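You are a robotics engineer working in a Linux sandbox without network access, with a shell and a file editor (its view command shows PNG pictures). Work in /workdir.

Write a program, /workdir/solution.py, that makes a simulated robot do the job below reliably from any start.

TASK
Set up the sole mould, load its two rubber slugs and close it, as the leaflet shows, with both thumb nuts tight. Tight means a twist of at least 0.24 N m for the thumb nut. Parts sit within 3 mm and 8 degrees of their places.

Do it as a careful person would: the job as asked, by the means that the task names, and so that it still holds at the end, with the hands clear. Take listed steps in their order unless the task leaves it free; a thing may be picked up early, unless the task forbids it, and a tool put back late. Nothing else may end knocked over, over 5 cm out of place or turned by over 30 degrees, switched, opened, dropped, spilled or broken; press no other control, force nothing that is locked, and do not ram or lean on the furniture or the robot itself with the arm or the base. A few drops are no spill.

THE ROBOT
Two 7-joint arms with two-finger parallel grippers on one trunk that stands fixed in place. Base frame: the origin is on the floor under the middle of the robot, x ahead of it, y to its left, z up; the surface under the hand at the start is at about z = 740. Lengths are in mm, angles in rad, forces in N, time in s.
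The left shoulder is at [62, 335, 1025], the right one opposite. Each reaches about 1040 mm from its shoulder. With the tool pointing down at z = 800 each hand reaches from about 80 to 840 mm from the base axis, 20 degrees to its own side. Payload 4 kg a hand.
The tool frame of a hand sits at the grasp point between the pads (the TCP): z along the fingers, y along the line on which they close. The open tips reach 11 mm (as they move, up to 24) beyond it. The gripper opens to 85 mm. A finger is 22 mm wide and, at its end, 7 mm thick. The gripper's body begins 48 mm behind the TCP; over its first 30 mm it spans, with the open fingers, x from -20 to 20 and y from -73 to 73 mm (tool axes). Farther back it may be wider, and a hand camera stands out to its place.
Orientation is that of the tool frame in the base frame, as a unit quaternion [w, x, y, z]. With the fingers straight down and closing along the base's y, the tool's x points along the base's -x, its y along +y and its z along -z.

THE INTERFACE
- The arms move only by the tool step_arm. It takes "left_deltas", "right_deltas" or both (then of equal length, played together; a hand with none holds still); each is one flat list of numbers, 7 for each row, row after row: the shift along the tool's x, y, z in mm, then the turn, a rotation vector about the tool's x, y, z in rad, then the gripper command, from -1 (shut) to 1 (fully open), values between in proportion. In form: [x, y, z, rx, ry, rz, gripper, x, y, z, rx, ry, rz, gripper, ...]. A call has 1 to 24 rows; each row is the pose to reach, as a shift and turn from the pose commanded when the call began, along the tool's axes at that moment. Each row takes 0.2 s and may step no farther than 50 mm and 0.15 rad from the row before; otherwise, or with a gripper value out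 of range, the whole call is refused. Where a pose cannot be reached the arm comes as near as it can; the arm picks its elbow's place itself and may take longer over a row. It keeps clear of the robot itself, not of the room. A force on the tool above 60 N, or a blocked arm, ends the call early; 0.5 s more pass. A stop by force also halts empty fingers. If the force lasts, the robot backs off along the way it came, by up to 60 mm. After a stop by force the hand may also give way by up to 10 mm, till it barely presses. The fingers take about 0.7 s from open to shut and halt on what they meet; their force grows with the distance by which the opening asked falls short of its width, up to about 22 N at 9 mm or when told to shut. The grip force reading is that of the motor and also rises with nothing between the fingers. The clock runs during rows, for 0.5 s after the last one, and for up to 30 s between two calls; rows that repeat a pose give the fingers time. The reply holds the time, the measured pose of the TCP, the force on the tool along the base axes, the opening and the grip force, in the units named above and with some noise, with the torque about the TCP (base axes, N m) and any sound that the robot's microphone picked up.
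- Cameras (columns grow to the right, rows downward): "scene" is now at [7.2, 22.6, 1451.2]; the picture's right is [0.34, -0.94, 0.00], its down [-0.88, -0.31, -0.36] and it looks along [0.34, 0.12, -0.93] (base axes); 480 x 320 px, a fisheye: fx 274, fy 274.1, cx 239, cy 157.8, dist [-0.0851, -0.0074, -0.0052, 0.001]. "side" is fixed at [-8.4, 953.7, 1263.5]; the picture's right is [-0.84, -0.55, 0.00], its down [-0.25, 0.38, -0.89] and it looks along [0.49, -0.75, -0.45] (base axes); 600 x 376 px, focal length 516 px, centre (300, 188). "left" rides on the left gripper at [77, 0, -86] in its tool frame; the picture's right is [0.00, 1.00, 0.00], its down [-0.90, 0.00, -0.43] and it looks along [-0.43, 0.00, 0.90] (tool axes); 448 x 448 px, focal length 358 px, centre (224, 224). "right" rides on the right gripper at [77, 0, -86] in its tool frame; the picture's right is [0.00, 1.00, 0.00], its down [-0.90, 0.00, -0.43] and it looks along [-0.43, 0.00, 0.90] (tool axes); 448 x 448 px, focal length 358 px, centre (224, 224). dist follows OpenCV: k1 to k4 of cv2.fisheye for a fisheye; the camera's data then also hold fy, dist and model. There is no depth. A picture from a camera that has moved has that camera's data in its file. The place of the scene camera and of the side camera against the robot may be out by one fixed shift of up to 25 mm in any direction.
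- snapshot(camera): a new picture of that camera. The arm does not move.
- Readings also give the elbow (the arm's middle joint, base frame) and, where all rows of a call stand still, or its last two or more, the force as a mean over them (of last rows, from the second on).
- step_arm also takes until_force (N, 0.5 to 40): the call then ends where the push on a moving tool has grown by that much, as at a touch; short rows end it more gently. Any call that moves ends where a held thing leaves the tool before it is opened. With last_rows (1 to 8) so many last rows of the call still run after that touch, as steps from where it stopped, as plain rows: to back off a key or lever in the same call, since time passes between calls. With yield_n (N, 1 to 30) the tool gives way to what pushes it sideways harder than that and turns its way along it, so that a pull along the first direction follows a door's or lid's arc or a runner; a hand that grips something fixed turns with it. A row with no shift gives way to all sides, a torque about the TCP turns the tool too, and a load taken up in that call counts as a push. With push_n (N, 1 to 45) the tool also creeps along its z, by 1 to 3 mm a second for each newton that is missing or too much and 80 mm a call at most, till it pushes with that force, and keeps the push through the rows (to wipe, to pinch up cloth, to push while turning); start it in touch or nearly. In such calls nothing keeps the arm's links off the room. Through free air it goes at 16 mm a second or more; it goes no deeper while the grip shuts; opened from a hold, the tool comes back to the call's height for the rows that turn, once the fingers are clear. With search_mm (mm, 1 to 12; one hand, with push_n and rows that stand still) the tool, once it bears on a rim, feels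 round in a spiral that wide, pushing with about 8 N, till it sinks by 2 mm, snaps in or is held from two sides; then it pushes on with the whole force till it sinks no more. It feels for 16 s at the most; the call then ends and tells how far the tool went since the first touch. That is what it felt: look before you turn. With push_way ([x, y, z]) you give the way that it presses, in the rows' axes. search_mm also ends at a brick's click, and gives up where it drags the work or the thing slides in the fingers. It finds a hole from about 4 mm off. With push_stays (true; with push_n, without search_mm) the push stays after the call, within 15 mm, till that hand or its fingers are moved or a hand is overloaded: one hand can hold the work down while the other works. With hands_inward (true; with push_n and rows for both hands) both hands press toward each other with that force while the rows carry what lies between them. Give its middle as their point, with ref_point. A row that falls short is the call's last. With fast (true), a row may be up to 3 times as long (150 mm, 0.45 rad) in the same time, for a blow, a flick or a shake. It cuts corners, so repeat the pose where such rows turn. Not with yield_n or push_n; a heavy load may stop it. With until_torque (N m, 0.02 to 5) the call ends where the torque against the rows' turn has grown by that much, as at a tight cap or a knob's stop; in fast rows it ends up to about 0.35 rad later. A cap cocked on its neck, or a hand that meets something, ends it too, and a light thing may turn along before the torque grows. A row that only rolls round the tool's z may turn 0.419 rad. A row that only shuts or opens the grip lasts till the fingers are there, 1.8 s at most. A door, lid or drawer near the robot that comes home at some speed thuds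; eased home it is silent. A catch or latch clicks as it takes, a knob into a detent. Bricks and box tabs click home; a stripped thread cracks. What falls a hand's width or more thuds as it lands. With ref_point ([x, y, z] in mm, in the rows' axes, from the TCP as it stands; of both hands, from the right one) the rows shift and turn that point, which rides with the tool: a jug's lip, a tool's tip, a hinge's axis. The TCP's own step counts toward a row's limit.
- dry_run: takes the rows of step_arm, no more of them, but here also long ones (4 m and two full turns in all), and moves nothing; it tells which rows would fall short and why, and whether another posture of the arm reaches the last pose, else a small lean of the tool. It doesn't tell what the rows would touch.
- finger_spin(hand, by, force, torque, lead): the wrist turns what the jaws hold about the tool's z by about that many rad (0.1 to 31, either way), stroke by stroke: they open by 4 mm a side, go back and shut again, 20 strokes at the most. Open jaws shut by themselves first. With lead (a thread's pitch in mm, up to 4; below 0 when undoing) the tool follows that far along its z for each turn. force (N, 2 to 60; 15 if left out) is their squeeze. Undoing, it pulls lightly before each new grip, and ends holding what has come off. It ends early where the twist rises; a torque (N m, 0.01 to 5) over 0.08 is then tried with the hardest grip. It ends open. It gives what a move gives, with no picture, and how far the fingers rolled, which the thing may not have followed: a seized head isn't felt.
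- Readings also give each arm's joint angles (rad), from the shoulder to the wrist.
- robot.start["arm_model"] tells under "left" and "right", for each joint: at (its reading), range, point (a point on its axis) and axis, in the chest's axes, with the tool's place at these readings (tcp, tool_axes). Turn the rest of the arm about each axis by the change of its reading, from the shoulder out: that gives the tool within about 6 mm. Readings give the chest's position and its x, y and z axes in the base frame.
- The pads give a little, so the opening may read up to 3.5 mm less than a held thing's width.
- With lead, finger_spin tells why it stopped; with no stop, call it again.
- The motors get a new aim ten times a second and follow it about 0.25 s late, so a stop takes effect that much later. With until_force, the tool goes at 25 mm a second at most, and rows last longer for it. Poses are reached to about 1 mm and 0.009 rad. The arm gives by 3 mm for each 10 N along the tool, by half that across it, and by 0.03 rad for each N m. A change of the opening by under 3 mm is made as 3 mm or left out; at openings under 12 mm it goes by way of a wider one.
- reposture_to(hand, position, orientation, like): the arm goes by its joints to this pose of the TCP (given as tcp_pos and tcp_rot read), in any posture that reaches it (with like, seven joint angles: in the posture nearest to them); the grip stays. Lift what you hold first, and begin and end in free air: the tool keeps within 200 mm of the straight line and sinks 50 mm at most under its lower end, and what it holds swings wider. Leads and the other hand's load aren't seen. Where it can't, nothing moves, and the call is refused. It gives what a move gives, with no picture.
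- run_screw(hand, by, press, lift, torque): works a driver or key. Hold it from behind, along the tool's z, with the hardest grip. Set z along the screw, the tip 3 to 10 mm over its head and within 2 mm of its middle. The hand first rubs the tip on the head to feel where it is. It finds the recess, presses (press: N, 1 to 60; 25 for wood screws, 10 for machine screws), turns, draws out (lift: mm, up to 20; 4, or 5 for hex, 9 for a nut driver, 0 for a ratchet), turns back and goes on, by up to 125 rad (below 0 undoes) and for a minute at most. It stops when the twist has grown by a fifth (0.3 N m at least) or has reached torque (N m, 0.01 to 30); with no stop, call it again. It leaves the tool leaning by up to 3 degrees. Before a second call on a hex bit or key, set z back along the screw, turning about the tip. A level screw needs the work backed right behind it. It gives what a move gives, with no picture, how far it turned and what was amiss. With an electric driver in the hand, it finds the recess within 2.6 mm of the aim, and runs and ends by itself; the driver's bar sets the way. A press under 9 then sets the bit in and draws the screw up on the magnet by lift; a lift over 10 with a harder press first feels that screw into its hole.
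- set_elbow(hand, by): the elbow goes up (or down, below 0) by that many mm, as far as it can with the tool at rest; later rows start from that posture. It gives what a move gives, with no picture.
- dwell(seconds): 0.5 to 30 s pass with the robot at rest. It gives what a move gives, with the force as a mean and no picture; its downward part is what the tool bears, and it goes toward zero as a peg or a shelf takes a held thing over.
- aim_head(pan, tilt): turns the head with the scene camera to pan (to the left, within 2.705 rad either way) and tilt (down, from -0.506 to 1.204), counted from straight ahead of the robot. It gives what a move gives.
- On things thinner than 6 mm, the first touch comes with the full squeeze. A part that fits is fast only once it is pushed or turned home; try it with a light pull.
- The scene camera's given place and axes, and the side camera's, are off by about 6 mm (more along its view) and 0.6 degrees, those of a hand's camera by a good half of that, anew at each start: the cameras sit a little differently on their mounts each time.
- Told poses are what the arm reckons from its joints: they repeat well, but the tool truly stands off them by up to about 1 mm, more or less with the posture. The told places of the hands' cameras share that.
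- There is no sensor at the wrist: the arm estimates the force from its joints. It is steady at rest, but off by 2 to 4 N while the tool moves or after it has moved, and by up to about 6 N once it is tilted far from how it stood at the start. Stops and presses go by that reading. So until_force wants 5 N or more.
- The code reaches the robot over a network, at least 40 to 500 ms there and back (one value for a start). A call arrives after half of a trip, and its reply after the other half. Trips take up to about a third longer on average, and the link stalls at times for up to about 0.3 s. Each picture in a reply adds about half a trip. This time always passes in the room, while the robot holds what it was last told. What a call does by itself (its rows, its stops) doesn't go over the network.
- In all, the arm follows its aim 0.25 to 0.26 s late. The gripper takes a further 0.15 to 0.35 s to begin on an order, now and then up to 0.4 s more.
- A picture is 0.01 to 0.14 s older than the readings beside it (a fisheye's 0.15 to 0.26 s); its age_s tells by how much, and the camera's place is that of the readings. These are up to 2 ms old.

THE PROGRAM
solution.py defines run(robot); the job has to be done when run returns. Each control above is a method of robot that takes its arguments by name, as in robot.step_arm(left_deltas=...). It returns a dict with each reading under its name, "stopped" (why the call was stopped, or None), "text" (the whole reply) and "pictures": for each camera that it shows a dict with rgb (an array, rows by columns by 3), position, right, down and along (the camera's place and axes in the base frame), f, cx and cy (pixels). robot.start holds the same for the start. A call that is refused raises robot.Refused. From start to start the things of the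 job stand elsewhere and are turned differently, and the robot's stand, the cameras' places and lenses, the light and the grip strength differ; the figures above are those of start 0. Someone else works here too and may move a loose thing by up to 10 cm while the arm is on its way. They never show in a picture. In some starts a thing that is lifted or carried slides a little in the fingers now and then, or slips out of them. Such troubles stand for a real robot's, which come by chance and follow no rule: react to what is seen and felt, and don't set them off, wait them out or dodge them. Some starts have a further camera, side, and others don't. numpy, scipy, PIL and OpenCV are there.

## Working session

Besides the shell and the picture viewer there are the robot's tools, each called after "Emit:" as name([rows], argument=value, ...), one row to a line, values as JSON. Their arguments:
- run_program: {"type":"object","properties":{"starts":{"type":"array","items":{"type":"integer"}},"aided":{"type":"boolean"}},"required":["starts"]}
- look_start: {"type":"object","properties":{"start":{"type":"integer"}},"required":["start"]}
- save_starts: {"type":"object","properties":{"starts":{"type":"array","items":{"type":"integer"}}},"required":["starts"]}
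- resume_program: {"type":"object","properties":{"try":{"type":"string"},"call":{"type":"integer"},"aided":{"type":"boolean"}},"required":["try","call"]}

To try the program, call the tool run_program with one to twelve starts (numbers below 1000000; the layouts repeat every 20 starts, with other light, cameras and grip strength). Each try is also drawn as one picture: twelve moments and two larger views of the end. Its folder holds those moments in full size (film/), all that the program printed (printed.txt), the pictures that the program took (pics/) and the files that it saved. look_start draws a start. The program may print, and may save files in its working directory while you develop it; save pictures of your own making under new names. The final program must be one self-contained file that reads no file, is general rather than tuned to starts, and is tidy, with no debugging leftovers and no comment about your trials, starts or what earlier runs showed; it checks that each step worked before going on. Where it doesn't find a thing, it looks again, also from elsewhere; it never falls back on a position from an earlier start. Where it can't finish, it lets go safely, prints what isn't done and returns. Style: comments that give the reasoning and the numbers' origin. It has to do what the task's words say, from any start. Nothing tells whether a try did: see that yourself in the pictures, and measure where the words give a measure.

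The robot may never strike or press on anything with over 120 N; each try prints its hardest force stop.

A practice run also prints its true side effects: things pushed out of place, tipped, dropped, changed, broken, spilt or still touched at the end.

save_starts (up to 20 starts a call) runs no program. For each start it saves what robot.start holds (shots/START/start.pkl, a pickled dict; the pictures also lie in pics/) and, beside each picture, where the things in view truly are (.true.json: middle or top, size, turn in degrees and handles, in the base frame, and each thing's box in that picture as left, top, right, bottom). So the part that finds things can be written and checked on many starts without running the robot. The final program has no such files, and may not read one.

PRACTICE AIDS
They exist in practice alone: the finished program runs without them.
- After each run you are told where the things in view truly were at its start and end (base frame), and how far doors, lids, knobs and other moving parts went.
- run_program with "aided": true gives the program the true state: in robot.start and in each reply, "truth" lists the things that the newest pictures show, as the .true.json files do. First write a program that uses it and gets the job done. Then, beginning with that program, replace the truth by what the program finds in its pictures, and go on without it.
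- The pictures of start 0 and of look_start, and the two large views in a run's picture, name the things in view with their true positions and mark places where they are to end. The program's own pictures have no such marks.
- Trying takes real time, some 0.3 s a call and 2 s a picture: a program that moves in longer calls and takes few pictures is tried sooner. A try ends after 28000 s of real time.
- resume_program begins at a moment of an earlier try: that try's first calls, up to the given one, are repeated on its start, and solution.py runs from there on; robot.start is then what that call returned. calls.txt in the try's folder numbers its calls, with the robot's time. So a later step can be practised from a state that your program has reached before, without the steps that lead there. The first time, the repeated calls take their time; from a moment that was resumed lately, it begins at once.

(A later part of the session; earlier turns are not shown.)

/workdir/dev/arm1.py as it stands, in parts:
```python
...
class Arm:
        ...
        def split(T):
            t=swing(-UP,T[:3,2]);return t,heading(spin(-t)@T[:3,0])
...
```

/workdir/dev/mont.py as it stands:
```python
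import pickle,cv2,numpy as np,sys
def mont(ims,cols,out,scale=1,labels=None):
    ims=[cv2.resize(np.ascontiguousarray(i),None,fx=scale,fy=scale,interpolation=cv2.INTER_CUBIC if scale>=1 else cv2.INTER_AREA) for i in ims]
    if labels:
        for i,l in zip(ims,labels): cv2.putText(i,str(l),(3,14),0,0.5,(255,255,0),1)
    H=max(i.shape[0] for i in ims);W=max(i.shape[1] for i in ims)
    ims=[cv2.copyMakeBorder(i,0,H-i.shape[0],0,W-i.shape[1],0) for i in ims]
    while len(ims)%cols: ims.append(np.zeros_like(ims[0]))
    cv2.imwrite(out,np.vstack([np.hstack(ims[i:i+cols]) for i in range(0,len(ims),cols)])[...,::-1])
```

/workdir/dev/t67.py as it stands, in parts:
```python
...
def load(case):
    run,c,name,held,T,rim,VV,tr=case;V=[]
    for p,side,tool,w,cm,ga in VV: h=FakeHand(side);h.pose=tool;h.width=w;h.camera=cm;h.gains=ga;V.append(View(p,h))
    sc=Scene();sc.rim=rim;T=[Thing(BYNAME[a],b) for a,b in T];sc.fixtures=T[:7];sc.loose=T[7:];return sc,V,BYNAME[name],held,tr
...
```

View /workdir/runs/028_start1009/film.png

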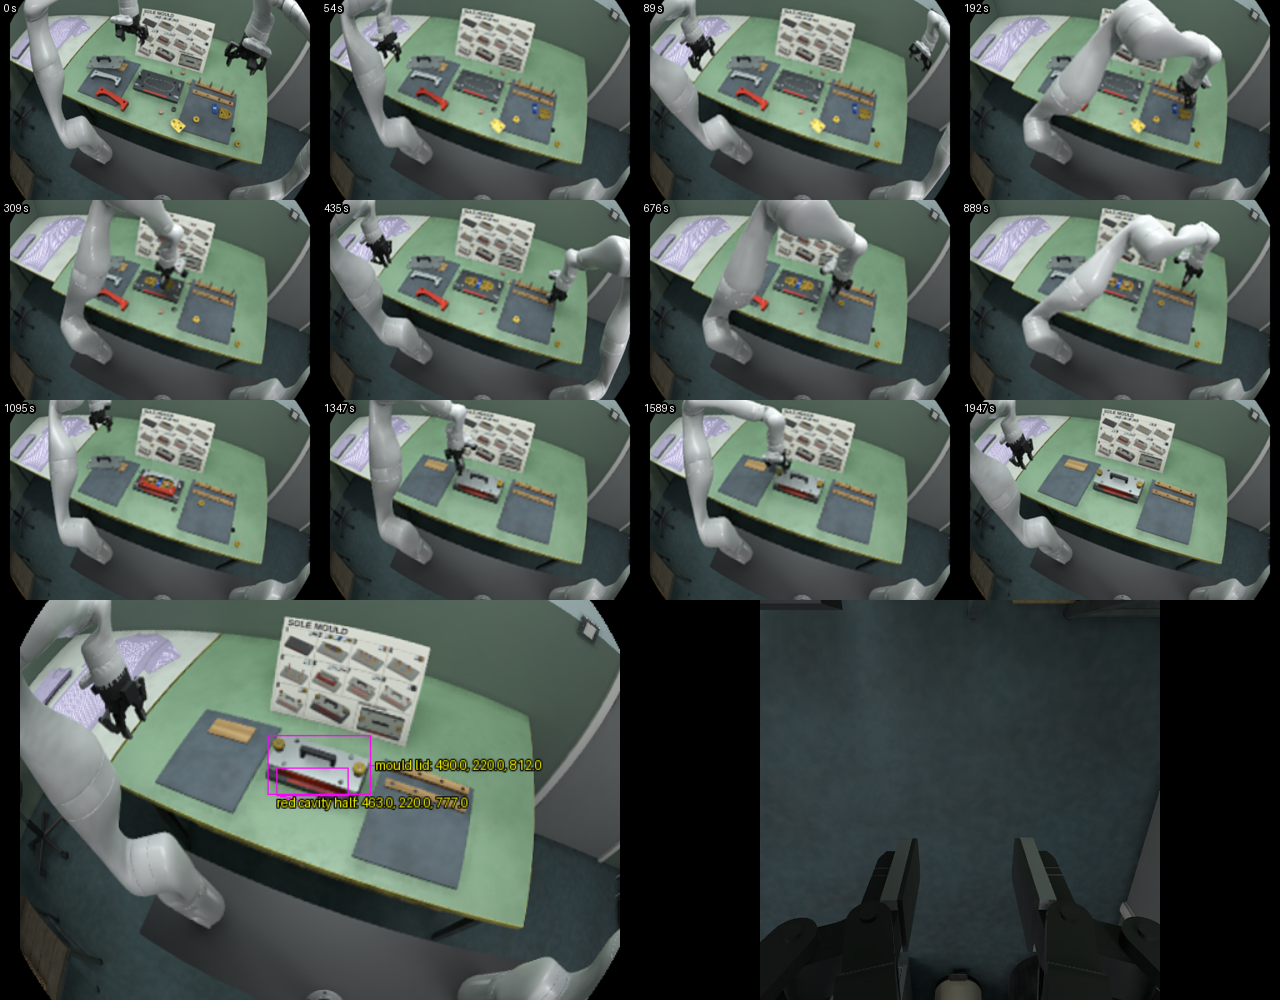

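```bash
cd /workdir; cp -r src src_ctx12; ls runs/028_start1009 runs/028_start1009/film | head -40; ls runs/028_start1009/pics | wc -l; head -c 1500 runs/028_start1009/calls.txt; cat dev/tail.py; cat dev/replay.py
```

```text
runs/028_start1009:
calls.txt
film
film.png
pics
printed.txt
solution.py

runs/028_start1009/film:
00_0s.png
01_54s.png
02_89s.png
03_192s.png
04_309s.png
05_435s.png
06_676s.png
07_889s.png
08_1095s.png
09_1347s.png
10_1589s.png
11_1947s.png
280
1 2.2 s set_elbow
2 8.1 s step_arm
3 13.0 s step_arm
4 14.3 s step_arm
5 15.5 s set_elbow
6 20.4 s step_arm
7 24.9 s step_arm
8 26.3 s step_arm
9 27.7 s step_arm
10 28.1 s snapshot
11 31.5 s step_arm
12 31.9 s snapshot
13 35.3 s step_arm
14 35.7 s snapshot
15 39.2 s step_arm
16 40.5 s step_arm
17 41.8 s step_arm
18 43.1 s step_arm
19 43.5 s snapshot
20 46.8 s step_arm
21 47.2 s snapshot
22 50.5 s step_arm
23 50.9 s snapshot
24 54.4 s step_arm
25 54.8 s snapshot
26 58.1 s step_arm
27 58.5 s snapshot
28 61.9 s step_arm
29 62.2 s snapshot
30 67.2 s step_arm
31 72.3 s step_arm
32 72.7 s snapshot
33 76.0 s step_arm
34 77.3 s step_arm
35 78.6 s step_arm
36 79.9 s step_arm
37 80.4 s snapshot
38 83.7 s step_arm
39 85.0 s step_arm
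40 85.4 s snapshot
41 89.3 s step_arm
42 89.7 s snapshot
43 93.0 s step_arm
44 93.5 s snapshot
45 96.9 s step_arm
46 97.3 s snapshot
47 107.2 s step_arm
48 107.6 s snapshot
49 112.0 s step_arm
50 112.3 s snapshot
51 117.1 s step_arm
52 117.5 s snapshot
53 121.9 s step_arm
54 123.7 s set_elbow
55 124.0 s snapshot
56 130.0 s step_arm
57 132.3 s step_arm
58 136.4 s step_arm
59 136.8 s snapshot
60 141.2 s step_arm
61 142.9 s set_elbow
62 143.2 s snapshot
63 148.0 s step_arm
64 150.1 s set_elbow
65 150.5 s snapshot
66 154.9 s step_arm
67 157.1 s set_elbow
68 157.5 s snapshot
69 191.8 s step_arm
70 192.2 s snapshot
71 197.3 s step_arm
72 198.7 s set_elbow
73 199.1 s snapshot
74 202.4 s step_arm
75 202.8 s snapshot
76 204.8 s step_arm
77 208.9 s step_arm
78 210.4 simport pickle,time,os,traceback
class Rec:
    def __init__(s,r):
        s.r=r;s.start=r.start;s.Refused=r.Refused;s.n=0;s.t=0;s.f=open('replies.pkl','wb');s.truth=None;s.save('start',{},r.start)
    def save(s,name,kw,o):
        o=dict(o);o['pictures']={k:{**p,'rgb':cv2.imencode('.png',np.asarray(p['rgb']))[1]} for k,p in o.get('pictures',{}).items()}
        pickle.dump((name,kw,o),s.f);s.f.flush()
    def __getattr__(s,name):
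        def call(**kw):
            o=getattr(s.r,name)(**kw);s.n+=1;s.t=o.get('time_s',s.t);s.save(name,kw,o)
            if name=='snapshot': s.truth=o.get('truth')
            x=[k for k in o if not k.startswith(('left_','right_','chest','head','text','truth','time_s','pictures','stopped','fingers r','stops so','strokes','taken','stopped')) and 'allow a turn' not in k and o[k]!='row 1']
            st=o['stopped']
            if x or (st and 'changed by as much' not in st and name!='finger_spin'): note('reply',stopped=st and st[:110],extra={k:o[k] for k in x})
            return o
        return call
REC=None;LOG=None;NOTES=None;SAVED={}
def fmt(v):
    if isinstance(v,(list,tuple,np.ndarray)) and not isinstance(v,str): return '['+' '.join(fmt(x) for x in v)+']'
    if isinstance(v,(float,np.floating)): return f'{v:.2f}'.rstrip('0').rstrip('.') if abs(v)<1 else f'{v:.1f}'
    return str(v)
def pack(t): return (t.shape.name,t.pose.copy(),t.score)
def note(tag,thing=None,views=(),quiet=False,scene=None,hands=None,plan=None,**kw):
    if REC is None or quiet: return
    o=f'{REC.n} {REC.t:.0f}s {tag}'
    if thing:
        o+=f' {thing.shape.name} s{thing.score:.2f}'
        if tag in('measure','cand'):o+=f' {fmt(thing.place)} t{lean(thing.pose):.0f}'
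        tr=[t for t in REC.truth or [] if norm(thing.place-t['centre'])<12 and thing.shape.name.split()[0] in t['name']] if tag!='cand' else []
        if tr: o+=f" tru{fmt(thing.place-tr[0]['centre'])}t{tr[0].get('tilt')}"
    if plan:
        pit=angle_between(-plan.grip.tool[:3,2],UP);o+=f" {plan.hand.side} {plan.thing.shape.name} c{plan.cost:.1f} p{pit:.0f} o{plan.opening-plan.grip.width:.0f} {'seat' if plan.seat else 'RELAY'}{fmt(plan.goal[:2,3].round())}"
    if scene: o+=' '+fmt(scene.mould()[:3,3])+' '+' '.join(f'{sum(t.shape is s for t in scene.loose)}' for s in PARTS)+' fix'+fmt([t.score for t in scene.fixtures])
    o+=''.join(f' {k}={fmt(v)}' for k,v in kw.items());LOG.write(o+'\n');LOG.flush()
    for v in views:
        if not hasattr(v,'id'):
            v.id=len(SAVED);SAVED[v.id]=1;pickle.dump(('view',v.id,v.hand.side,cv2.imencode('.png',v.image)[1],None,v.f,v.centre,v.tool,v.width,v.hand.camera,v.hand.gains),NOTES)
    sc=JOB.scene
    pickle.dump(('note',o,thing and pack(thing),[v.id for v in views],[[pack(t) for t in l] for l in(sc.fixtures,sc.fitted.values(),sc.loose)],sc.rim,[(h.camera,h.gains) for h in JOB.hands],REC.truth),NOTES);NOTES.flush()
_run=run;_Job=Job
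def Job(robot):
    global JOB
    JOB=_Job(robot);return JOB
def run(robot):
    global REC,LOG,NOTES
    REC=Rec(robot);LOG=open('log.txt','w');NOTES=open('notes.pkl','wb');t=time.time();c=time.process_time()
    try: _run(REC)
    except Exception: LOG.write(traceback.format_exc());print('CRASH')
    finally: note('END',real=time.time()-t,cpu=time.process_time()-c)
# replay.py RUN: runs ../solution.py against the recorded replies while the kinds of call agree
import sys,os,pickle,cv2,runpy,tempfile
R=[];f=open(f'/workdir/runs/{sys.argv[1]}/replies.pkl','rb')
while True:
    try: R.append(pickle.load(f))
    except Exception: break
for _,_,o in R:
    for p in o.get('pictures',{}).values(): p['rgb']=cv2.imdecode(p['rgb'],1)
class End(BaseException): pass
class Robot:
    start=R[0][2];i=0
    class Refused(Exception): pass
    def __getattr__(s,name):
        def call(**kw):
            s.i+=1
            if s.i>=len(R) or R[s.i][0]!=name: raise End(f'diverges at {s.i}/{len(R)} {name}')
            return R[s.i][2]
        return call
d=tempfile.mkdtemp();os.chdir(d)
try: runpy.run_path('/workdir/solution.py')['run'](Robot())
except End as e: print(e)
os.system(f'grep -v " cand " {d}/log.txt | tail -{sys.argv[2] if sys.argv[2:] else 4} | cut -c1-170')
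```

```bash
cd /workdir; ls runs/028_start1009/pics | head -6; cat runs/028_start1009/pics/$(ls runs/028_start1009/pics | grep json | sed -n 30p) | head -c 600; echo; python3 - <<'E'
import json,glob,numpy as np
calls=[l.split() for l in open('/workdir/runs/028_start1009/calls.txt')]
snaps=[c for c in calls if c[3]=='snapshot']
fs=sorted(f for f in glob.glob('/workdir/runs/028_start1009/pics/*.json') if 'true' not in f)
print(len(snaps),len(fs))
fs=[f for f in fs if not f.split('/')[-1].startswith('000')]
for c,f in zip(snaps,fs):
    j=json.load(open(f))
    if 'right' in f.split('/')[-1] and float(c[1])>200: print(c[0],c[1],f.split('/')[-1],np.round(j['position']),np.round(j['along'],2),np.round(j['right'],2))
E
```

```text
000_left.json
000_left.png
000_right.json
000_right.png
000_scene.json
000_scene.png
{"position": [557.5, -65.1, 881.3], "right": [0.2408, -0.9706, -0.0011], "down": [-0.7465, -0.1859, 0.6389], "along": [-0.6203, -0.1531, -0.7693], "f": 357.5, "cx": 224.0, "cy": 224.0, "age_s": 0.017}
136 140
179 422.1 214_right.json [ 481. -100.  924.] [ 0.22 -0.36 -0.91] [0.86 0.5  0.01]
181 427.0 216_right.json [ 579. -118.  912.] [-0.34 -0.27 -0.9 ] [ 0.62 -0.79  0.  ]
187 441.4 223_right.json [548. 209. 910.] [-0.3  -0.31 -0.9 ] [ 0.71 -0.7   0.  ]
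194 453.8 230_right.json [549. 209. 927.] [-0.31 -0.31 -0.9 ] [ 0.71 -0.71 -0.  ]
198 466.9 235_right.json [460. 106. 886.] [ 0.6  -0.16 -0.78] [0.26 0.97 0.  ]
200 472.3 237_right.json [568. 160. 892.] [-0.   -0.43 -0.9 ] [ 1. -0. -0.]
206 488.9 244_right.json [426.   1. 872.] [-0.   -0.43 -0.9 ] [ 1.  0. -0.]
215 507.0 253_right.json [501. -61. 918.] [-0.41 -0.11 -0.9 ] [ 0.26 -0.97 -0.01]
217 513.3 255_right.json [426.  49. 822.] [ 0.   -0.94 -0.34] [ 1. -0.  0.]
226 535.8 265_right.json [538. -51. 983.] [-0.43  0.   -0.9 ] [ 0. -1. -0.]
228 541.3 267_right.json [402.  55. 983.] [ 0.11 -0.42 -0.9 ] [0.97 0.25 0.  ]
230 548.3 270_right.json [477. -63. 917.] [-0.43 -0.   -0.9 ] [ 0. -1.  0.]
232 554.0 272_right.json [380.  11. 918.] [ 0.11 -0.41 -0.9 ] [ 0.97  0.26 -0.  ]
234 560.3 274_right.json [474. -44. 917.] [-0.42 -0.11 -0.9 ] [ 0.26 -0.97  0.  ]
236 566.7 276_right.json [378.  64. 822.] [ 0.15 -0.93 -0.34] [0.99 0.16 0.  ]
247 591.4 288_right.json [476.   4. 905.] [-0.17  0.29 -0.94] [0.86 0.5  0.  ]
259 609.5 301_right.json [476. -14. 908.] [-0.17  0.29 -0.94] [ 0.87  0.5  -0.  ]
271 627.0 313_right.json [464.   8. 908.] [-0.25  0.24 -0.94] [ 0.7   0.71 -0.  ]
280 640.0 322_right.json [483.   7. 908.] [-0.25  0.24 -0.94] [ 0.71  0.71 -0.  ]
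332 754.7 378_right.json [430. 177. 912.] [-0.42 -0.11 -0.9 ] [ 0.26 -0.97 -0.  ]
336 762.4 382_right.json [351. 232. 892.] [ 0.02 -0.42 -0.91] [ 1.    0.06 -0.  ]
342 775.7 388_right.json [490. 253. 899.] [-0.   -0.43 -0.9 ] [ 1.  0. -0.]
349 786.8 395_right.json [490. 254. 924.] [-0.   -0.43 -0.9 ] [ 1.  0. -0.]
352 793.7 399_right.json [657.  48. 958.] [-0.42 -0.11 -0.9 ] [ 0.26 -0.97 -0.  ]
354 799.2 401_right.json [574. 103. 932.] [ 0.   -0.43 -0.9 ] [ 1. -0.  0.]
360 813.3 407_right.json [430. 220. 918.] [ 0.11 -0.42 -0.9 ] [0.97 0.26 0.  ]
366 824.7 413_right.json [430. 221. 930.] [ 0.11 -0.42 -0.9 ] [ 0.97  0.26 -0.01]
416 936.7 466_right.json [ 657. -144.  958.] [-0.42 -0.1  -0.9 ] [ 0.26 -0.97 -0.01]
419 944.6 469_right.json [ 574. -119.  950.] [ 0.   -0.2  -0.98] [1. 0. 0.]
425 959.7 475_right.json [473. 335. 937.] [-0.1  -0.17 -0.98] [ 0.87 -0.5   0.  ]
432 972.4 482_right.json [473. 336. 945.] [-0.1  -0.17 -0.98] [ 0.87 -0.5  -0.  ]
528 1189.7 582_right.json [ 454. -231.  912.] [-0.42  0.11 -0.9 ] [-0.26 -0.97  0.  ]
531 1197.1 585_right.json [ 382. -334.  835.] [-0.02  0.87 -0.5 ] [-1.   -0.02  0.  ]
538 1213.3 592_right.json [529.  47. 947.] [-0.22  0.37 -0.9 ] [-0.86 -0.5   0.  ]
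544 1225.5 599_right.json [528.  47. 950.] [-0.22  0.38 -0.9 ] [-0.86 -0.5  -0.01]
547 1232.6 602_right.json [444.   7. 924.] [-0.42 -0.11 -0.9 ] [ 0.26 -0.97 -0.  ]
549 1237.3 604_right.json [408. -78. 902.] [-0.23  0.37 -0.9 ] [-0.86 -0.52  0.01]
552 1243.4 607_right.json [479. -12. 987.] [-0.44 -0.   -0.9 ] [-0. -1.  0.]
555 1251.4 610_right.json [339.  93. 987.] [ 0.11 -0.41 -0.9 ] [0.97 0.26 0.  ]
557 1257.5 612_right.json [540. -14. 923.] [-0.44  0.   -0.9 ] [ 0.01 -1.   -0.  ]
559 1263.3 614_right.json [440.  64. 924.] [ 0.11 -0.42 -0.9 ] [ 0.97  0.26 -0.  ]
561 1268.3 616_right.json [530.  27. 924.] [-0.37 -0.22 -0.9 ] [ 0.5  -0.87  0.  ]
563 1273.0 618_right.json [440.  61. 903.] [ 0.12 -0.42 -0.9 ] [ 0.96  0.27 -0.  ]
569 1286.8 625_right.json [471. 187. 950.] [ 0.11 -0.41 -0.91] [ 0.97  0.26 -0.  ]
576 1299.2 632_right.json [469. 189. 969.] [ 0.12 -0.42 -0.9 ] [0.96 0.26 0.  ]
```

```bash
cd /workdir; sed -n '232,300p' runs/028_start1009/calls.txt | tr '\n' ';' | sed 's/ s / /g; s/step_arm/S/g' | cut -c1-1500; echo; cat dev/pics.py | head -30; python3 - <<'E'
import cv2,numpy as np
ims=[cv2.imread(f'/workdir/runs/028_start1009/pics/{n}_right.png') for n in ('255','274','276','288','301','313','322')]
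import glob
nxt=sorted(f for f in glob.glob('/workdir/runs/028_start1009/pics/3[2-4]*.png'))
print([f.split('/')[-1] for f in nxt])
ims.append(cv2.imread(nxt[1]))
cv2.imwrite('/workdir/dev/o.png',np.vstack([np.hstack(ims[:4]),np.hstack(ims[4:])])[::1,::1])
E
```

```text
232 554.0 snapshot;233 559.9 S;234 560.3 snapshot;235 566.3 S;236 566.7 snapshot;237 569.2 S;238 573.5 S;239 575.2 S;240 577.3 S;241 583.0 S;242 584.7 S;243 587.1 set_elbow;244 588.4 S;245 589.7 S;246 591.0 S;247 591.4 snapshot;248 592.9 S;249 594.2 S;250 595.5 S;251 598.4 S;252 599.7 S;253 601.0 S;254 602.3 S;255 605.2 S;256 606.5 S;257 607.8 S;258 609.1 S;259 609.5 snapshot;260 611.1 S;261 612.4 S;262 613.6 S;263 616.5 S;264 617.9 S;265 619.1 S;266 620.5 S;267 622.8 S;268 624.0 S;269 625.3 S;270 626.6 S;271 627.0 snapshot;272 628.6 S;273 629.9 S;274 631.2 S;275 633.5 S;276 634.8 S;277 636.0 S;278 637.3 S;279 639.6 S;280 640.0 snapshot;281 641.8 S;282 643.3 S;283 645.4 S;284 646.9 S;285 649.0 S;286 650.3 S;287 651.6 S;288 657.6 S;289 658.8 S;290 660.1 S;291 665.6 S;292 666.9 S;293 668.2 S;294 670.3 S;295 670.7 snapshot;296 675.8 S;297 676.2 snapshot;298 678.3 S;299 682.4 S;300 684.0 S;

exec(open('/workdir/dev/lib.py').read())
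# pics.py run from n : the first n snapshots from a call on
ims=[];lab=[]
for a in sys.argv[1:]:
    run,frm,n=a.split(':');H,V=rviews(run,int(frm)+60,int(frm))
    for v in V[:int(n)]: ims.append(cv2.resize(v.image,(330,330)));lab.append(f'{run[-3:]} {v.call}')
mont(ims,min(4,len(ims)),'/workdir/dev/o.png',labels=lab)
['322_right.png', '338_left.png', '341_left.png', '347_left.png']
```

View /workdir/dev/o.png

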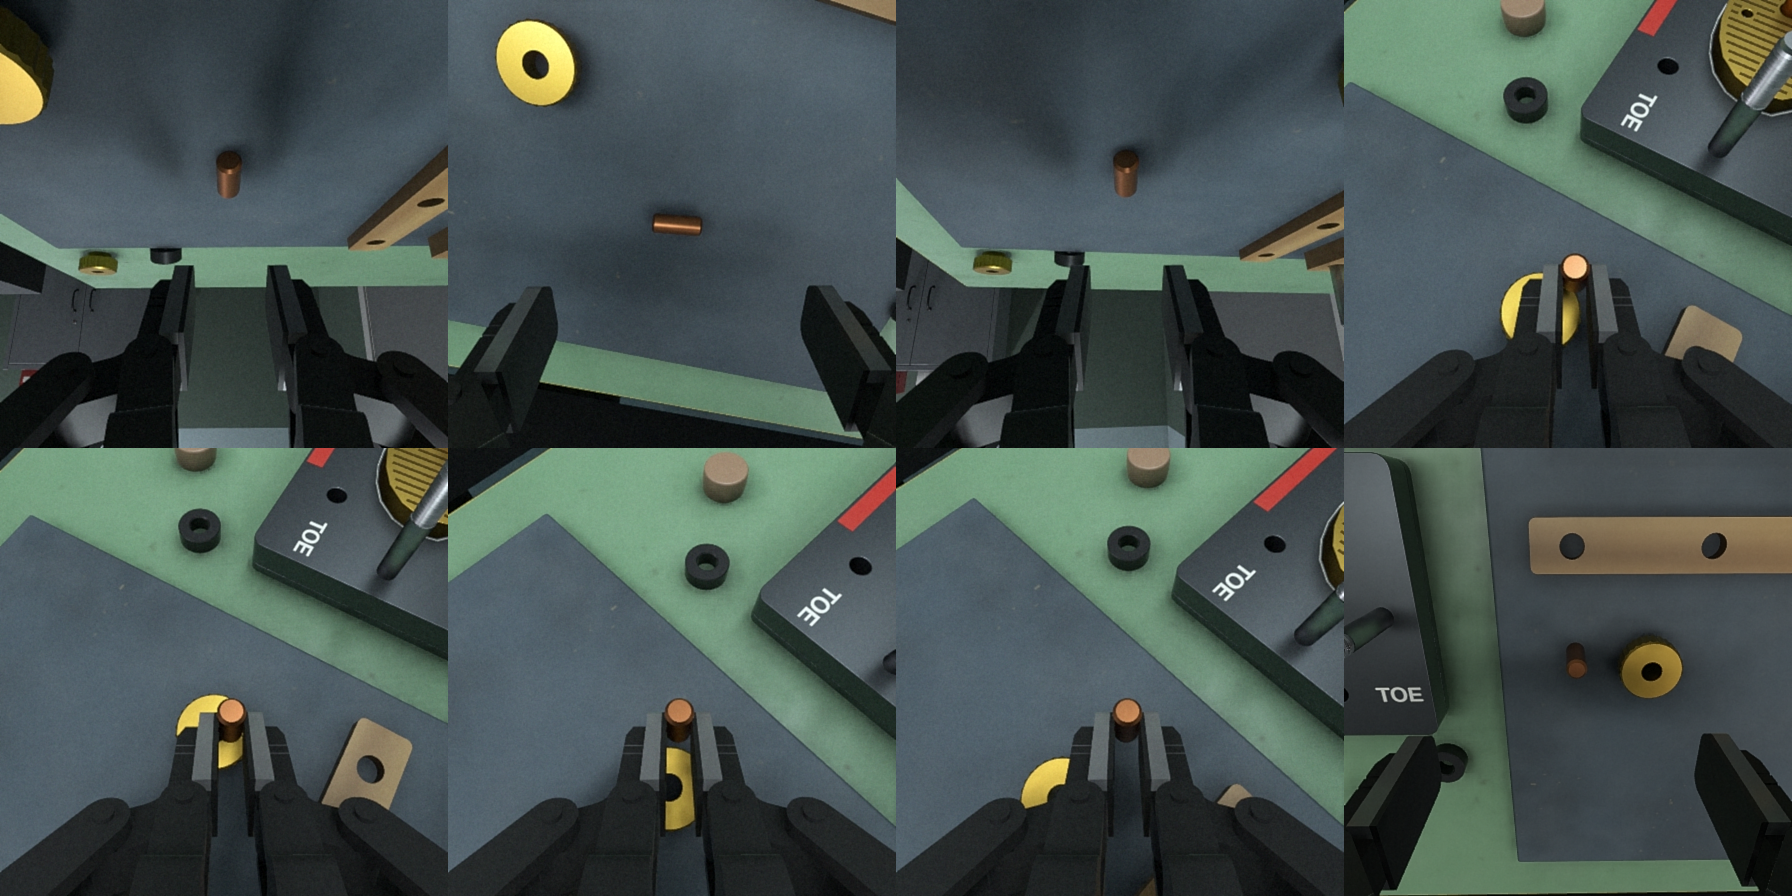

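```bash
cd /workdir; ls runs/028_start1001/pics | grep -c true; ls runs/028_start1001/pics | tail -4; cat runs/028_start1001/printed.txt | head -c 600; python3 - <<'E'
import json,glob,numpy as np,cv2
r='/workdir/runs/028_start1001'
calls=[l.split() for l in open(r+'/calls.txt')]
snaps=[c for c in calls if c[3]=='snapshot']
fs=sorted(f for f in glob.glob(r+'/pics/*.json') if 'true' not in f and not f.split('/')[-1].startswith('000'))
for c,f in zip(snaps,fs):
    j=json.load(open(f));p=np.array(j['position']);a=np.array(j['along']);q=p+a*(775-p[2])/a[2]
    if 450<float(c[1])<1100 and abs(q[0]-490)<70 and abs(q[1]-270)<130: print(c[0],c[1],f.split('/')[-1],np.round(q),round(p[2]))
E
```

```text
0
574_left.json
574_left.png
582_left.json
582_left.png
The mould is loaded and closed, and both thumb nuts are tight.
226 477.1 263_left.json [490. 331. 775.] 899
232 485.4 270_left.json [490. 321. 775.] 931
243 509.3 281_left.json [491. 244. 775.] 898
249 517.6 288_left.json [490. 231. 775.] 926
261 541.6 301_left.json [532. 204. 775.] 918
265 547.8 305_left.json [535. 211. 775.] 900
268 551.3 308_left.json [530. 193. 775.] 940
279 575.2 320_left.json [534. 351. 775.] 919
287 587.2 328_left.json [530. 345. 775.] 931
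300 613.1 342_left.json [454. 203. 775.] 918
306 623.1 348_left.json [452. 199. 775.] 930
320 652.8 363_left.json [455. 351. 775.] 918
326 662.4 369_left.json [451. 345. 775.] 931
337 686.0 381_left.json [530. 267. 775.] 941
343 697.3 387_left.json [531. 274. 775.] 928
357 727.8 402_left.json [449. 272. 775.] 941
364 740.2 409_left.json [449. 260. 775.] 937
368 748.0 414_left.json [489. 269. 775.] 1049
370 753.2 416_left.json [492. 272. 775.] 1048
380 777.9 426_left.json [490. 286. 775.] 972
386 788.9 433_left.json [490. 284. 775.] 966
399 816.0 446_left.json [484. 375. 775.] 948
405 826.3 452_left.json [482. 375. 775.] 949
421 859.6 469_right.json [491. 159. 775.] 948
428 871.7 476_right.json [492. 159. 775.] 948
440 895.9 489_right.json [490. 157. 775.] 950
447 906.7 496_right.json [491. 149. 775.] 967
467 950.0 517_left.json [485. 373. 775.] 949
474 961.2 524_left.json [476. 367. 775.] 968
476 963.6 526_left.json [477. 369. 775.] 968
483 1039.3 534_left.json [494. 178. 775.] 967
```

```bash
cd /workdir; python3 - <<'E'
import cv2,numpy as np
ims=[cv2.resize(cv2.imread(f'/workdir/runs/028_start1001/pics/{n}_left.png'),None,fx=1.3,fy=1.3,interpolation=cv2.INTER_CUBIC) for n in ('263','270','328','369','414','416')]
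cv2.imwrite('/workdir/dev/o.png',np.vstack([np.hstack(ims[:3]),np.hstack(ims[3:])]))
E
cat dev/lib.py | cut -c1-200 | head -90
```

```text
import glob,pickle,time,sys
sys.path.insert(0,'/workdir/dev')
for f in sorted(glob.glob('/workdir/src/*.py')): exec(compile(open(f).read(),f,'exec'))
from mont import mont
def note(*a,**k): pass
np.set_printoptions(suppress=True,linewidth=200,precision=2)
NOMINAL=pose((77,0,-86),spin([-20,-19.96,88.38]))
class FakeHand:
    def __init__(s,side): s.side=side;s.told_camera=s.camera=NOMINAL;s.gains=np.ones(3,np.float32);s.width=85
def quatpose(p,q): return pose(p,Rotation.from_quat(np.roll(q,-1)).as_matrix())
def survey(n):
    S=pickle.load(open(glob.glob(f'/workdir/runs/00[67]_start{n}/shots.pkl')[0],'rb'))
    H={k:FakeHand(k) for k in('left','right')};V=[];T={}
    for k in H: H[k].gains=colour_gains([x[1]['rgb'] for x in S if x[0]==k])
    for x in S:
        H[x[0]].pose=quatpose(x[2],x[3]);V.append(View(x[1],H[x[0]]))
        for t in x[5] or []: T[(t['name'],tuple(t['centre']))]=t
    return H,V,list(T.values())
def overlay(view,items,s=1,gamma=0.8):
    im=cv2.resize((255*(view.image/255.)**gamma).astype(np.uint8),None,fx=s,fy=s,interpolation=cv2.INTER_CUBIC)
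    for shape,T in items:
        seen,d,miss,P,_=view.match(unhidden(shape,T,view),T[None]);uv=view.pixels(P)[0][0]
        for p,k,dd in zip(uv,seen[0],d[0]):
            if k: cv2.circle(im,tuple(np.round((p+.5)*s-.5).astype(int)),0 if s<2 else 1,(255,0,255) if dd>1.2 else (0,255,255),-1)
    return im
def crop(view,items,centre,r,out=300,gamma=0.8):
    c=apply(inv(view.pose),centre);uv=view.pixels(c[None])[0][0];rp=r*view.f/c[2];s=out/(2*rp)
    A=np.array([[s,0,out/2-s*uv[0]],[0,s,out/2-s*uv[1]]]);im=cv2.warpAffine((255*(view.image/255.)**gamma).astype(np.uint8),A,(out,out),flags=cv2.INTER_CUBIC)
    for shape,T in items:
        seen,d,miss,P,_=view.match(unhidden(shape,T,view),T[None]);q=view.pixels(P)[0][0]*s+A[:,2]
        for p,k,dd in zip(q,seen[0],d[0]):
            if k: cv2.circle(im,tuple(np.round(p).astype(int)),1,(255,0,255) if dd>1.2 else (0,255,255),-1)
    return im
def survey2(n,run='01[01]'):
    S=pickle.load(open(glob.glob(f'/workdir/runs/{run}_start{n}/shots.pkl')[0],'rb'))
    H={k:FakeHand(k) for k in('left','right')};V=[];T={}
    for k in H: H[k].gains=colour_gains([x[2]['rgb'] for x in S if x[1]==k and x[0]=='survey'])
    for x in S:
        H[x[1]].pose=x[3];H[x[1]].width=x[4];V.append(View(x[2],H[x[1]]));V[-1].tag=x[0]
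        for t in x[5] or []: T[(t['name'],tuple(t['centre']))]=t
    return H,V,list(T.values())
NM={'core pin':CORE_PIN,'guide pin':GUIDE_PIN,'heel tread plate':HEEL,'toe tread plate':TOE,'size insert':INSERT,'rubber slug':SLUG,'red cavity half':RED,'silver cavity half':SILVER,'mould lid':LID,'c
BYNAME={s.name:s for s in (*PARTS,BASE,MAT,LEAFLET,CORE_RACK,GUIDE_RACK,LID_REST)}
STARTS=[20,21,22,23,25,26,27,28,29,31,32,35,36,38]
def cal(n,fresh=False):
    import os
    H,V,T=survey2(n);sc=Scene();f=f'/workdir/dev/cal{n}.pkl'
    if os.path.exists(f) and not fresh:
        F,M,sc.rim=pickle.load(open(f,'rb'));sc.fixtures=[Thing(BYNAME[a],b,c) for a,b,c in F]
        for k in H: H[k].camera=M[k]
    else:
        for h in H.values(): sight_pads(h,[v for v in V if v.tag=='survey' and v.hand is h])
        sc.find_fixtures(list(H.values()),[v for v in V if v.tag=='survey']);sc.first=[h.camera for h in H.values()]
        W=[v for v in V if v.tag in('survey','calib')];sc.draw(W,[sc.fixtures[-1]]);sc.sight=calibrate(list(H.values()),W,sc.fixtures[:3])
        for t in sc.fixtures[3:]:
            if t.shape is not LID_REST: t.pose,*r=refine(t.shape,best_views(W,t,8),t.pose,FLAT,scale=2.5);t.score=score(*r)
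        pickle.dump(([(t.shape.name,t.pose,t.score) for t in sc.fixtures],{k:h.camera for k,h in H.items()},sc.rim),open(f,'wb'))
    for v in V: v.clear()
    return H,V,T,sc
def scene(n):
    sc=Scene();F,M,sc.rim=pickle.load(open(f'/workdir/dev/cal{n}.pkl','rb'));sc.fixtures=[Thing(BYNAME[a],b,c) for a,b,c in F]
    sc.loose=[Thing(BYNAME[a],b,c) for a,b,c in pickle.load(open(f'/workdir/dev/loose{n}.pkl','rb'))];return sc
class FR:
    def __init__(s,n=0): s.start={'chest position':[0,0,1025],'pictures':{k:dict(right=[0,1,0],down=[.9,0,.43],along=[.43,0,-.9],position=[323,y,1086]) for k,y in(('left',400),('right',-200))}};[s.sta
def desc(p):
    pit=angle_between(-p.grip.tool[:3,2],UP)
    return f"{p.hand.side[0]}{'' if p.seat else '*'}{p.cost:.0f}"+(f"p{pit:.0f}" if pit>1 else '')+(f"o{p.opening-p.grip.width:.0f}" if p.opening-p.grip.width<15 else '')
class Note: pass
def notes(run):
    f=open(glob.glob(f'/workdir/runs/{run}/notes.pkl')[0],'rb');raw={};N=[];cache={};import os;rc=f'/workdir/dev/recal_{run}.pkl';rc=pickle.load(open(rc,'rb')) if os.path.exists(rc) else None
    def view(i):
        if i not in cache:
            _,_,side,png,told,fo,c,tool,w,mount,gains=raw[i];h=FakeHand(side);h.pose=tool;h.width=w;h.camera=mount if told is None else inv(tool)@told@mount;h.gains=gains
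            if rc: h.camera=rc[0][side]
            cache[i]=View(dict(rgb=cv2.imdecode(png,1),f=fo,cx=c[0]+.5,cy=c[1]+.5),h)
        return cache[i]
    un=lambda t:Thing(BYNAME[t[0]],t[1],t[2])
    while True:
        try: r=pickle.load(f)
        except Exception: break
        if r[0]=='view': raw[r[1]]=r;continue
        n=Note();n.text=r[1];n.call=int(r[1].split()[0]);n.tag=r[1].split()[2];n.thing=r[2] and un(r[2]);n.ids=r[3];n.views=lambda ids=r[3]:[view(i) for i in ids]
        n.scene=Scene();n.scene.fixtures,n.scene.fitted,n.scene.loose=[[un(t) for t in l] for l in r[4]];[setattr(t,'pose',p) for t,p in zip(n.scene.fixtures,rc[1] if rc else [])];n.scene.fitted=dict(
    return N
def replies(run):
    f=open(glob.glob(f'/workdir/runs/{run}/replies.pkl')[0],'rb');R=[]
    while True:
        try: R.append(pickle.load(f))
        except Exception: return R
def rviews(run,upto=10**9,frm=0):
```

View /workdir/dev/o.png

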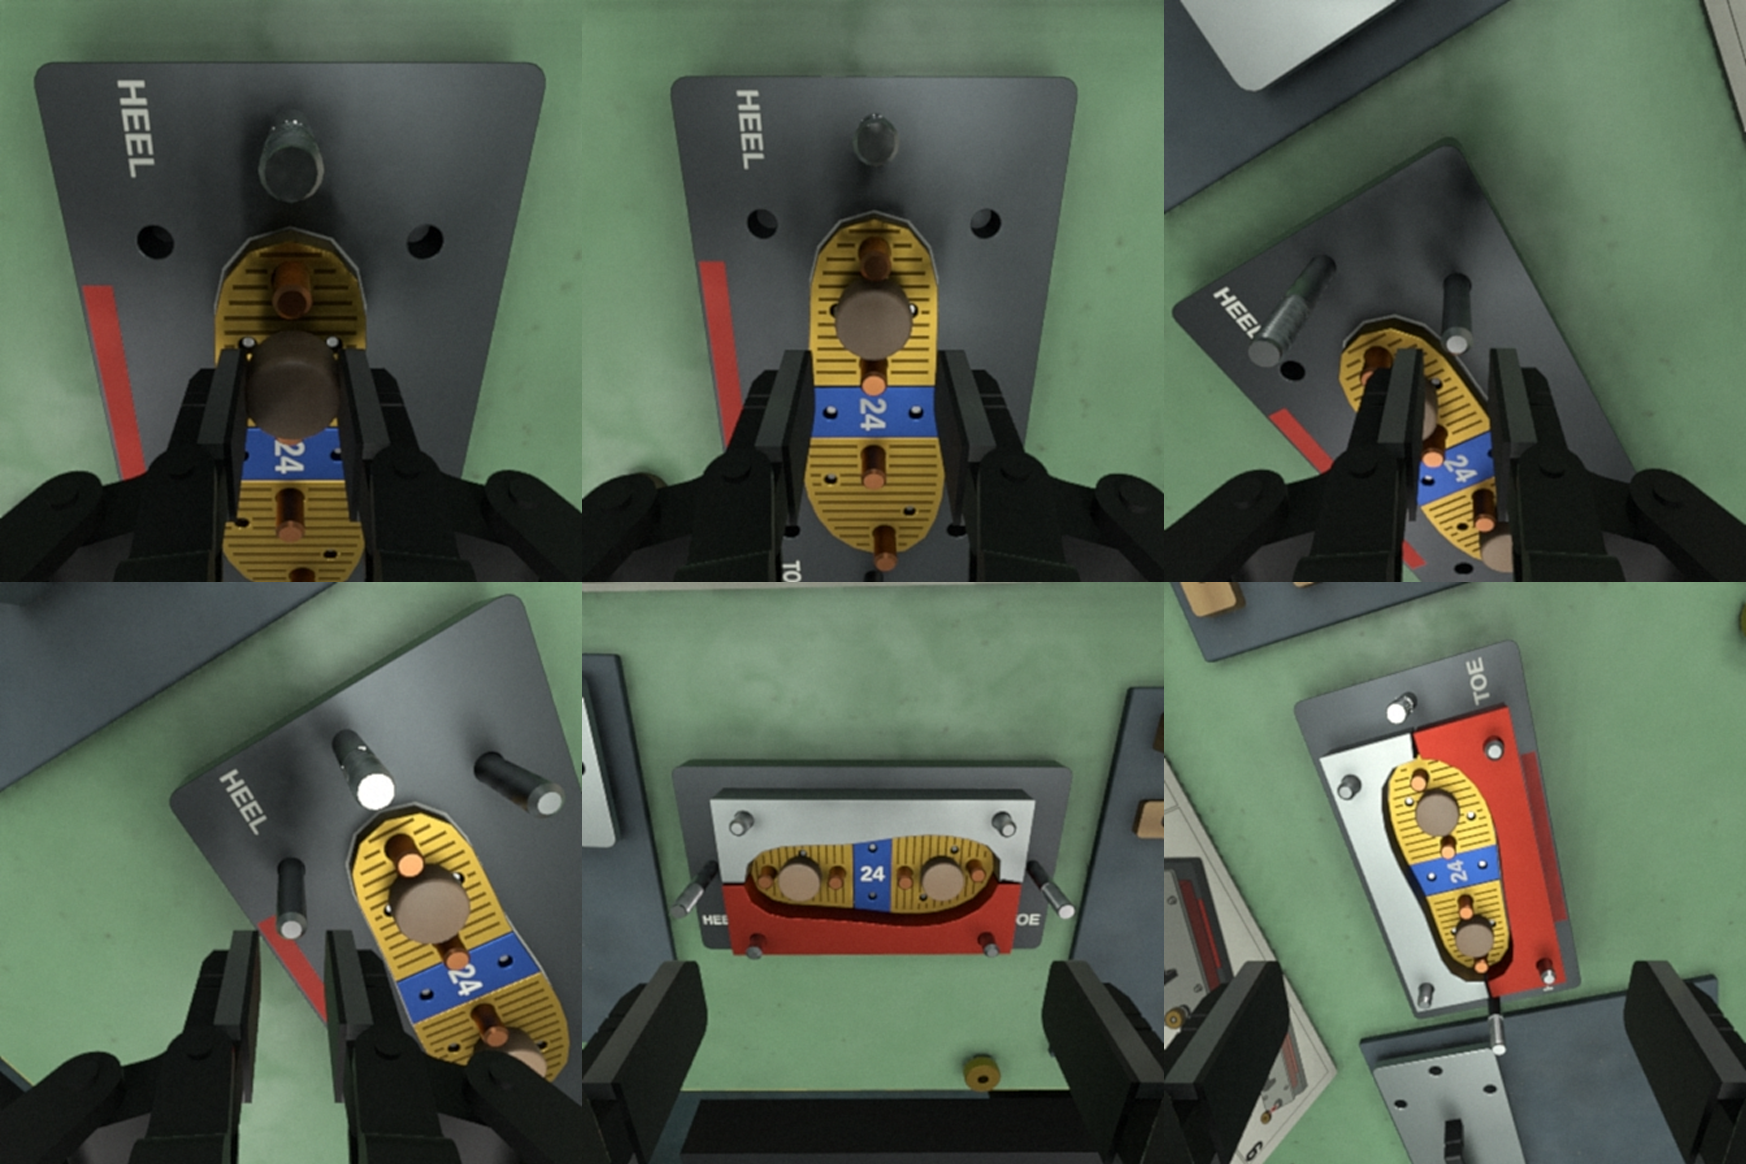

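```bash
cd /workdir; ls -t dev/*.png | head -60 | tr '\n' ' ' | cut -c1-1500; echo; grep -l -i "leaf" dev/*.py | tr '\n' ' ' | cut -c1-600; echo; ls runs | head -30 | tr '\n' ' '; cat start0/pics/000_scene.true.json 2>/dev/null | head -c 600; ls shots/0/pics
```

```text
dev/o.png dev/c29.png dev/c20.png 

dev/lib.py dev/t29.py dev/t30.py dev/t55.py dev/t56.py dev/t57.py 

002_start1 003_start0 004_start0 005_start0 006_start1 006_start10 006_start2 006_start3 006_start4 006_start5 006_start6 006_start7 006_start8 006_start9 007_start0 007_start11 007_start12 007_start13 007_start14 007_start15 007_start16 007_start17 007_start18 007_start19 008_start0 009_start0 010_start20 010_start29 011_start21 011_start22 000_left.json
000_left.png
000_left.true.json
000_right.json
000_right.png
000_right.true.json
000_scene.json
000_scene.png
000_scene.true.json
000_side.json
000_side.png
000_side.true.json
```

```bash
cd /workdir; head -c 1200 shots/0/pics/000_scene.true.json; echo; cat dev/t55.py | cut -c1-220 | head -30; python3 - <<'E'
import pickle
S=pickle.load(open('/workdir/runs/004_start0/shots.pkl','rb'))
print(type(S),len(S))
import numpy as np
for x in (S if isinstance(S,list) else S.items()):
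    p=[y for y in x if isinstance(y,dict) and 'rgb' in y] if not isinstance(x,dict) else [x]
    if p: print([y for y in x if isinstance(y,str)][:2],np.round(p[0]['position']),np.round(p[0]['along'],2))
E
```

```text
{"time_s": 0.0, "things": [{"name": "guide pin", "centre": [575.0, 26.0, 778.0], "size": [10.0, 10.0, 58.0], "yaw": -90.0, "tilt": 0, "foot_top_z": [749.0, 807.0]}, {"name": "guide pin", "centre": [575.0, -38.0, 778.0], "size": [10.0, 10.0, 58.0], "yaw": -90.0, "tilt": 0, "foot_top_z": [749.0, 807.0]}, {"name": "guide pin", "centre": [575.0, -102.0, 778.0], "size": [10.0, 10.0, 58.0], "yaw": -90.0, "tilt": 0, "foot_top_z": [749.0, 807.0]}, {"name": "guide pin", "centre": [575.0, -166.0, 778.0], "size": [10.0, 10.0, 58.0], "yaw": -90.0, "tilt": 0, "foot_top_z": [749.0, 807.0]}, {"name": "core pin", "centre": [315.0, 152.0, 752.0], "size": [10.0, 10.0, 25.0], "yaw": 12.0, "tilt": 0, "foot_top_z": [740.0, 765.0]}, {"name": "core pin", "centre": [442.0, -261.0, 752.0], "size": [10.0, 10.0, 25.0], "yaw": 88.0, "tilt": 0, "foot_top_z": [740.0, 765.0]}, {"name": "core pin", "centre": [520.0, -102.0, 761.0], "size": [10.0, 10.0, 25.0], "yaw": -90.0, "tilt": 0, "foot_top_z": [749.0, 774.0]}, {"name": "core pin", "centre": [503.0, -166.0, 761.0], "size": [10.0, 10.0, 25.0], "yaw": 116.0, "tilt": 0, "foot_top_z": [749.0, 774.0]}, {"name": "heel tread plate", "centre": [447.0, 15.0, 754.0], "s
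exec(open('/workdir/dev/pinlib.py').read())
# discover from the first pair of views that show the pin, then from later pairs
for i in map(int,sys.argv[1:]) if len(sys.argv)>1 else range(len(PINS)):
    sc,V,t=pin_case(i);T=true_pose(t,V);th=Thing(GUIDE_PIN,T);o=f'{i} t{t["tilt"]}:'
    sc.loose=[x for x in sc.loose if not(x.shape is GUIDE_PIN and on_side(x.pose))];L=list(sc.loose)
    pairs=[(a,b) for a,b in zip(V,V[1:]) if b.call-a.call<=3 and a.hand is b.hand and gap(a.tool,b.tool)[1]>60 and min(shown(a,th),shown(b,th))>.8][:3]
    for W in pairs:
        W=list(W);sc.loose=list(L);t0=time.time()
        spot=T[:3,3]*0+np.mean([v.pose[:3,3]+v.pose[:3,2]*(755-v.pose[2,3])/v.pose[2,2] for v in W],0)
        sc.draw(W,sc.things());area=around(spot,170);rel=Relief(sc.things(),area)
        free=(Relief([x for x in sc.things() if x.shape.colour=='steel' or x.shape is LEAFLET],area).under(rel.grid,4)==TABLE)&sc.on_table(rel.grid)
        F=[settle(GUIDE_PIN,W,g,sc.things()) for g in fallen_pins(W,rel,free)]
        lying=[x['centre'] for v in W for x in v.truth if x['name']=='guide pin' and 20<x.get('tilt',0)<160]
        good=sorted([f for f in F if norm(f.place-T[:3,3])<8],key=lambda f:-f.score);bad=[f.score for f in F if norm(f.place-np.array(lying)).min()>15]
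        if good: e=apply(inv(levelled(T)@turn(z=0)),good[0].place);a=angle_between(good[0].pose[:3,2],T[:3,2]);o+=f' [{good[0].score:.2f} e{np.round(good[0].place-T[:3,3]).astype(int)} a{min(a,180-a):.0f}'
        else: o+=' [MISS'
        o+=f' f{max(bad,default=0):.2f}]'
    print(o,f'{time.time()-t0:.1f}s',flush=True)
<class 'list'> 47
['base', 'left'] [380. 193. 978.] [ 0.43  0.   -0.9 ]
['base', 'left'] [408. 237. 950.] [ 0.3 -0.3 -0.9]
['base', 'left'] [451. 265. 978.] [ 0.   -0.43 -0.9 ]
['base', 'left'] [496. 237. 950.] [-0.31 -0.3  -0.9 ]
['base', 'left'] [522. 194. 978.] [-0.43  0.   -0.9 ]
['base', 'left'] [495. 238. 949.] [-0.3  -0.31 -0.9 ]
['base', 'left'] [452. 266. 978.] [ 0.   -0.43 -0.9 ]
['base', 'left'] [409. 237. 950.] [ 0.3 -0.3 -0.9]
['base', 'left'] [325. 194. 940.] [ 0.71  0.   -0.7 ]
['base', 'left'] [285. 195. 901.] [ 0.83 -0.   -0.55]
['base', 'left'] [400. 114. 911.] [ 0.43  0.   -0.9 ]
['base', 'left'] [304. 114. 874.] [ 0.82  0.   -0.57]
['base', 'left'] [400. 273. 911.] [ 0.43  0.   -0.9 ]
['base', 'left'] [310. 273. 879.] [ 0.81  0.   -0.59]
['red', 'left'] [282. 447. 989.] [ 0.43 -0.   -0.9 ]
['red', 'left'] [290. 512. 980.] [ 0.22 -0.37 -0.9 ]
['red', 'left'] [183. 484. 940.] [ 0.65 -0.24 -0.72]
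['sil', 'left'] [369. 494. 990.] [ 0.43 -0.   -0.9 ]
['sil', 'left'] [376. 560. 981.] [ 0.22 -0.37 -0.9 ]
['sil', 'left'] [218. 497. 914.] [ 0.82 -0.01 -0.57]
['lid', 'left'] [482. 496. 985.] [ 0.43 -0.   -0.9 ]
['lid', 'left'] [489. 562. 976.] [ 0.22 -0.37 -0.9 ]
['lid', 'left'] [330. 497. 908.] [ 0.82 -0.   -0.57]
['heel', 'right'] [408.  15. 904.] [ 0.43 -0.   -0.9 ]
['heel', 'right'] [439. -35. 900.] [ 0.07  0.43 -0.9 ]
['heel', 'right'] [310. -65. 844.] [ 0.69  0.4  -0.6 ]
['size', 'right'] [344. -37. 904.] [ 0.43  0.   -0.9 ]
['size', 'right'] [375. -86. 899.] [ 0.07  0.43 -0.9 ]
['size', 'right'] [ 245. -116.  844.] [ 0.69  0.4  -0.6 ]
['toe', 'right'] [ 409. -152.  904.] [ 0.43 -0.   -0.9 ]
['toe', 'right'] [ 440. -204.  900.] [ 0.07  0.43 -0.9 ]
['toe', 'right'] [ 311. -232.  844.] [ 0.69  0.4  -0.6 ]
['nut', 'right'] [ 482. -235.  895.] [ 0.43 -0.   -0.9 ]
['nut', 'right'] [ 502. -285.  891.] [ 0.15  0.4  -0.9 ]
['nut', 'right'] [ 382. -314.  835.] [ 0.7   0.4  -0.59]
['spacer', 'right'] [ 332. -274.  889.] [ 0.43 -0.01 -0.9 ]
['spacer', 'right'] [ 363. -325.  886.] [ 0.08  0.42 -0.9 ]
['spacer', 'right'] [ 269. -354.  914.] [ 0.53  0.47 -0.7 ]
['core', 'right'] [ 403. -261.  896.] [ 0.43  0.   -0.9 ]
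['core', 'right'] [ 434. -312.  892.] [ 0.07  0.42 -0.9 ]
['core', 'right'] [ 305. -340.  885.] [ 0.69  0.4  -0.6 ]
['slug', 'right'] [319. 138. 895.] [ 0.42 -0.   -0.91]
['slug', 'right'] [348.  88. 891.] [ 0.07  0.42 -0.9 ]
['slug', 'right'] [220.  58. 836.] [ 0.69  0.4  -0.6 ]
['rack', 'right'] [ 492. -130.  948.] [ 0.42 -0.   -0.91]
['rack', 'right'] [ 520. -193.  943.] [ 0.13  0.41 -0.9 ]
['rack', 'right'] [ 372. -227.  869.] [ 0.7  0.4 -0.6]
```

```bash
cd /workdir; ls runs/003_start0 runs/002_start1 runs/008_start0 runs/001* 2>/dev/null| head -40 | tr '\n' ' '; python3 - <<'E'
import json,glob,numpy as np
for r in ('002_start1','003_start0','008_start0','005_start0'):
  for f in sorted(glob.glob(f'/workdir/runs/{r}/pics/*.json')):
    if 'true' in f or 'scene' in f or 'side' in f: continue
    j=json.load(open(f))
    if j['along'][0]>0.6 and j['position'][0]>450: print(r,f.split('/')[-1],np.round(j['position']),np.round(j['along'],2))
E
```

```text
runs/002_start1: pics  runs/003_start0: calls.txt film film.png pics printed.txt shots.pkl solution.py  runs/008_start0: calls.txt film film.png pics printed.txt shots.pkl solution.py 003_start0 008_left.json [538. 310. 905.] [ 0.82  0.   -0.57]
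003_start0 010_left.json [539. 208. 905.] [ 0.82  0.   -0.57]
003_start0 012_left.json [539. 108. 905.] [ 0.82  0.   -0.57]
003_start0 015_left.json [539.   9. 904.] [ 0.82  0.   -0.57]
003_start0 017_left.json [590. 310. 979.] [ 0.82 -0.   -0.57]
003_start0 019_left.json [590. 209. 978.] [ 0.82  0.   -0.57]
003_start0 021_left.json [590. 109. 978.] [ 0.82  0.   -0.57]
003_start0 024_left.json [590.   9. 978.] [ 0.82  0.   -0.57]
003_start0 026_left.json [ 642.  310. 1053.] [ 0.82 -0.   -0.57]
003_start0 028_left.json [ 641.  209. 1053.] [ 0.82  0.   -0.56]
003_start0 030_left.json [ 641.  109. 1052.] [ 0.82  0.   -0.57]
003_start0 033_left.json [ 641.   40. 1052.] [ 0.83  0.   -0.56]
```

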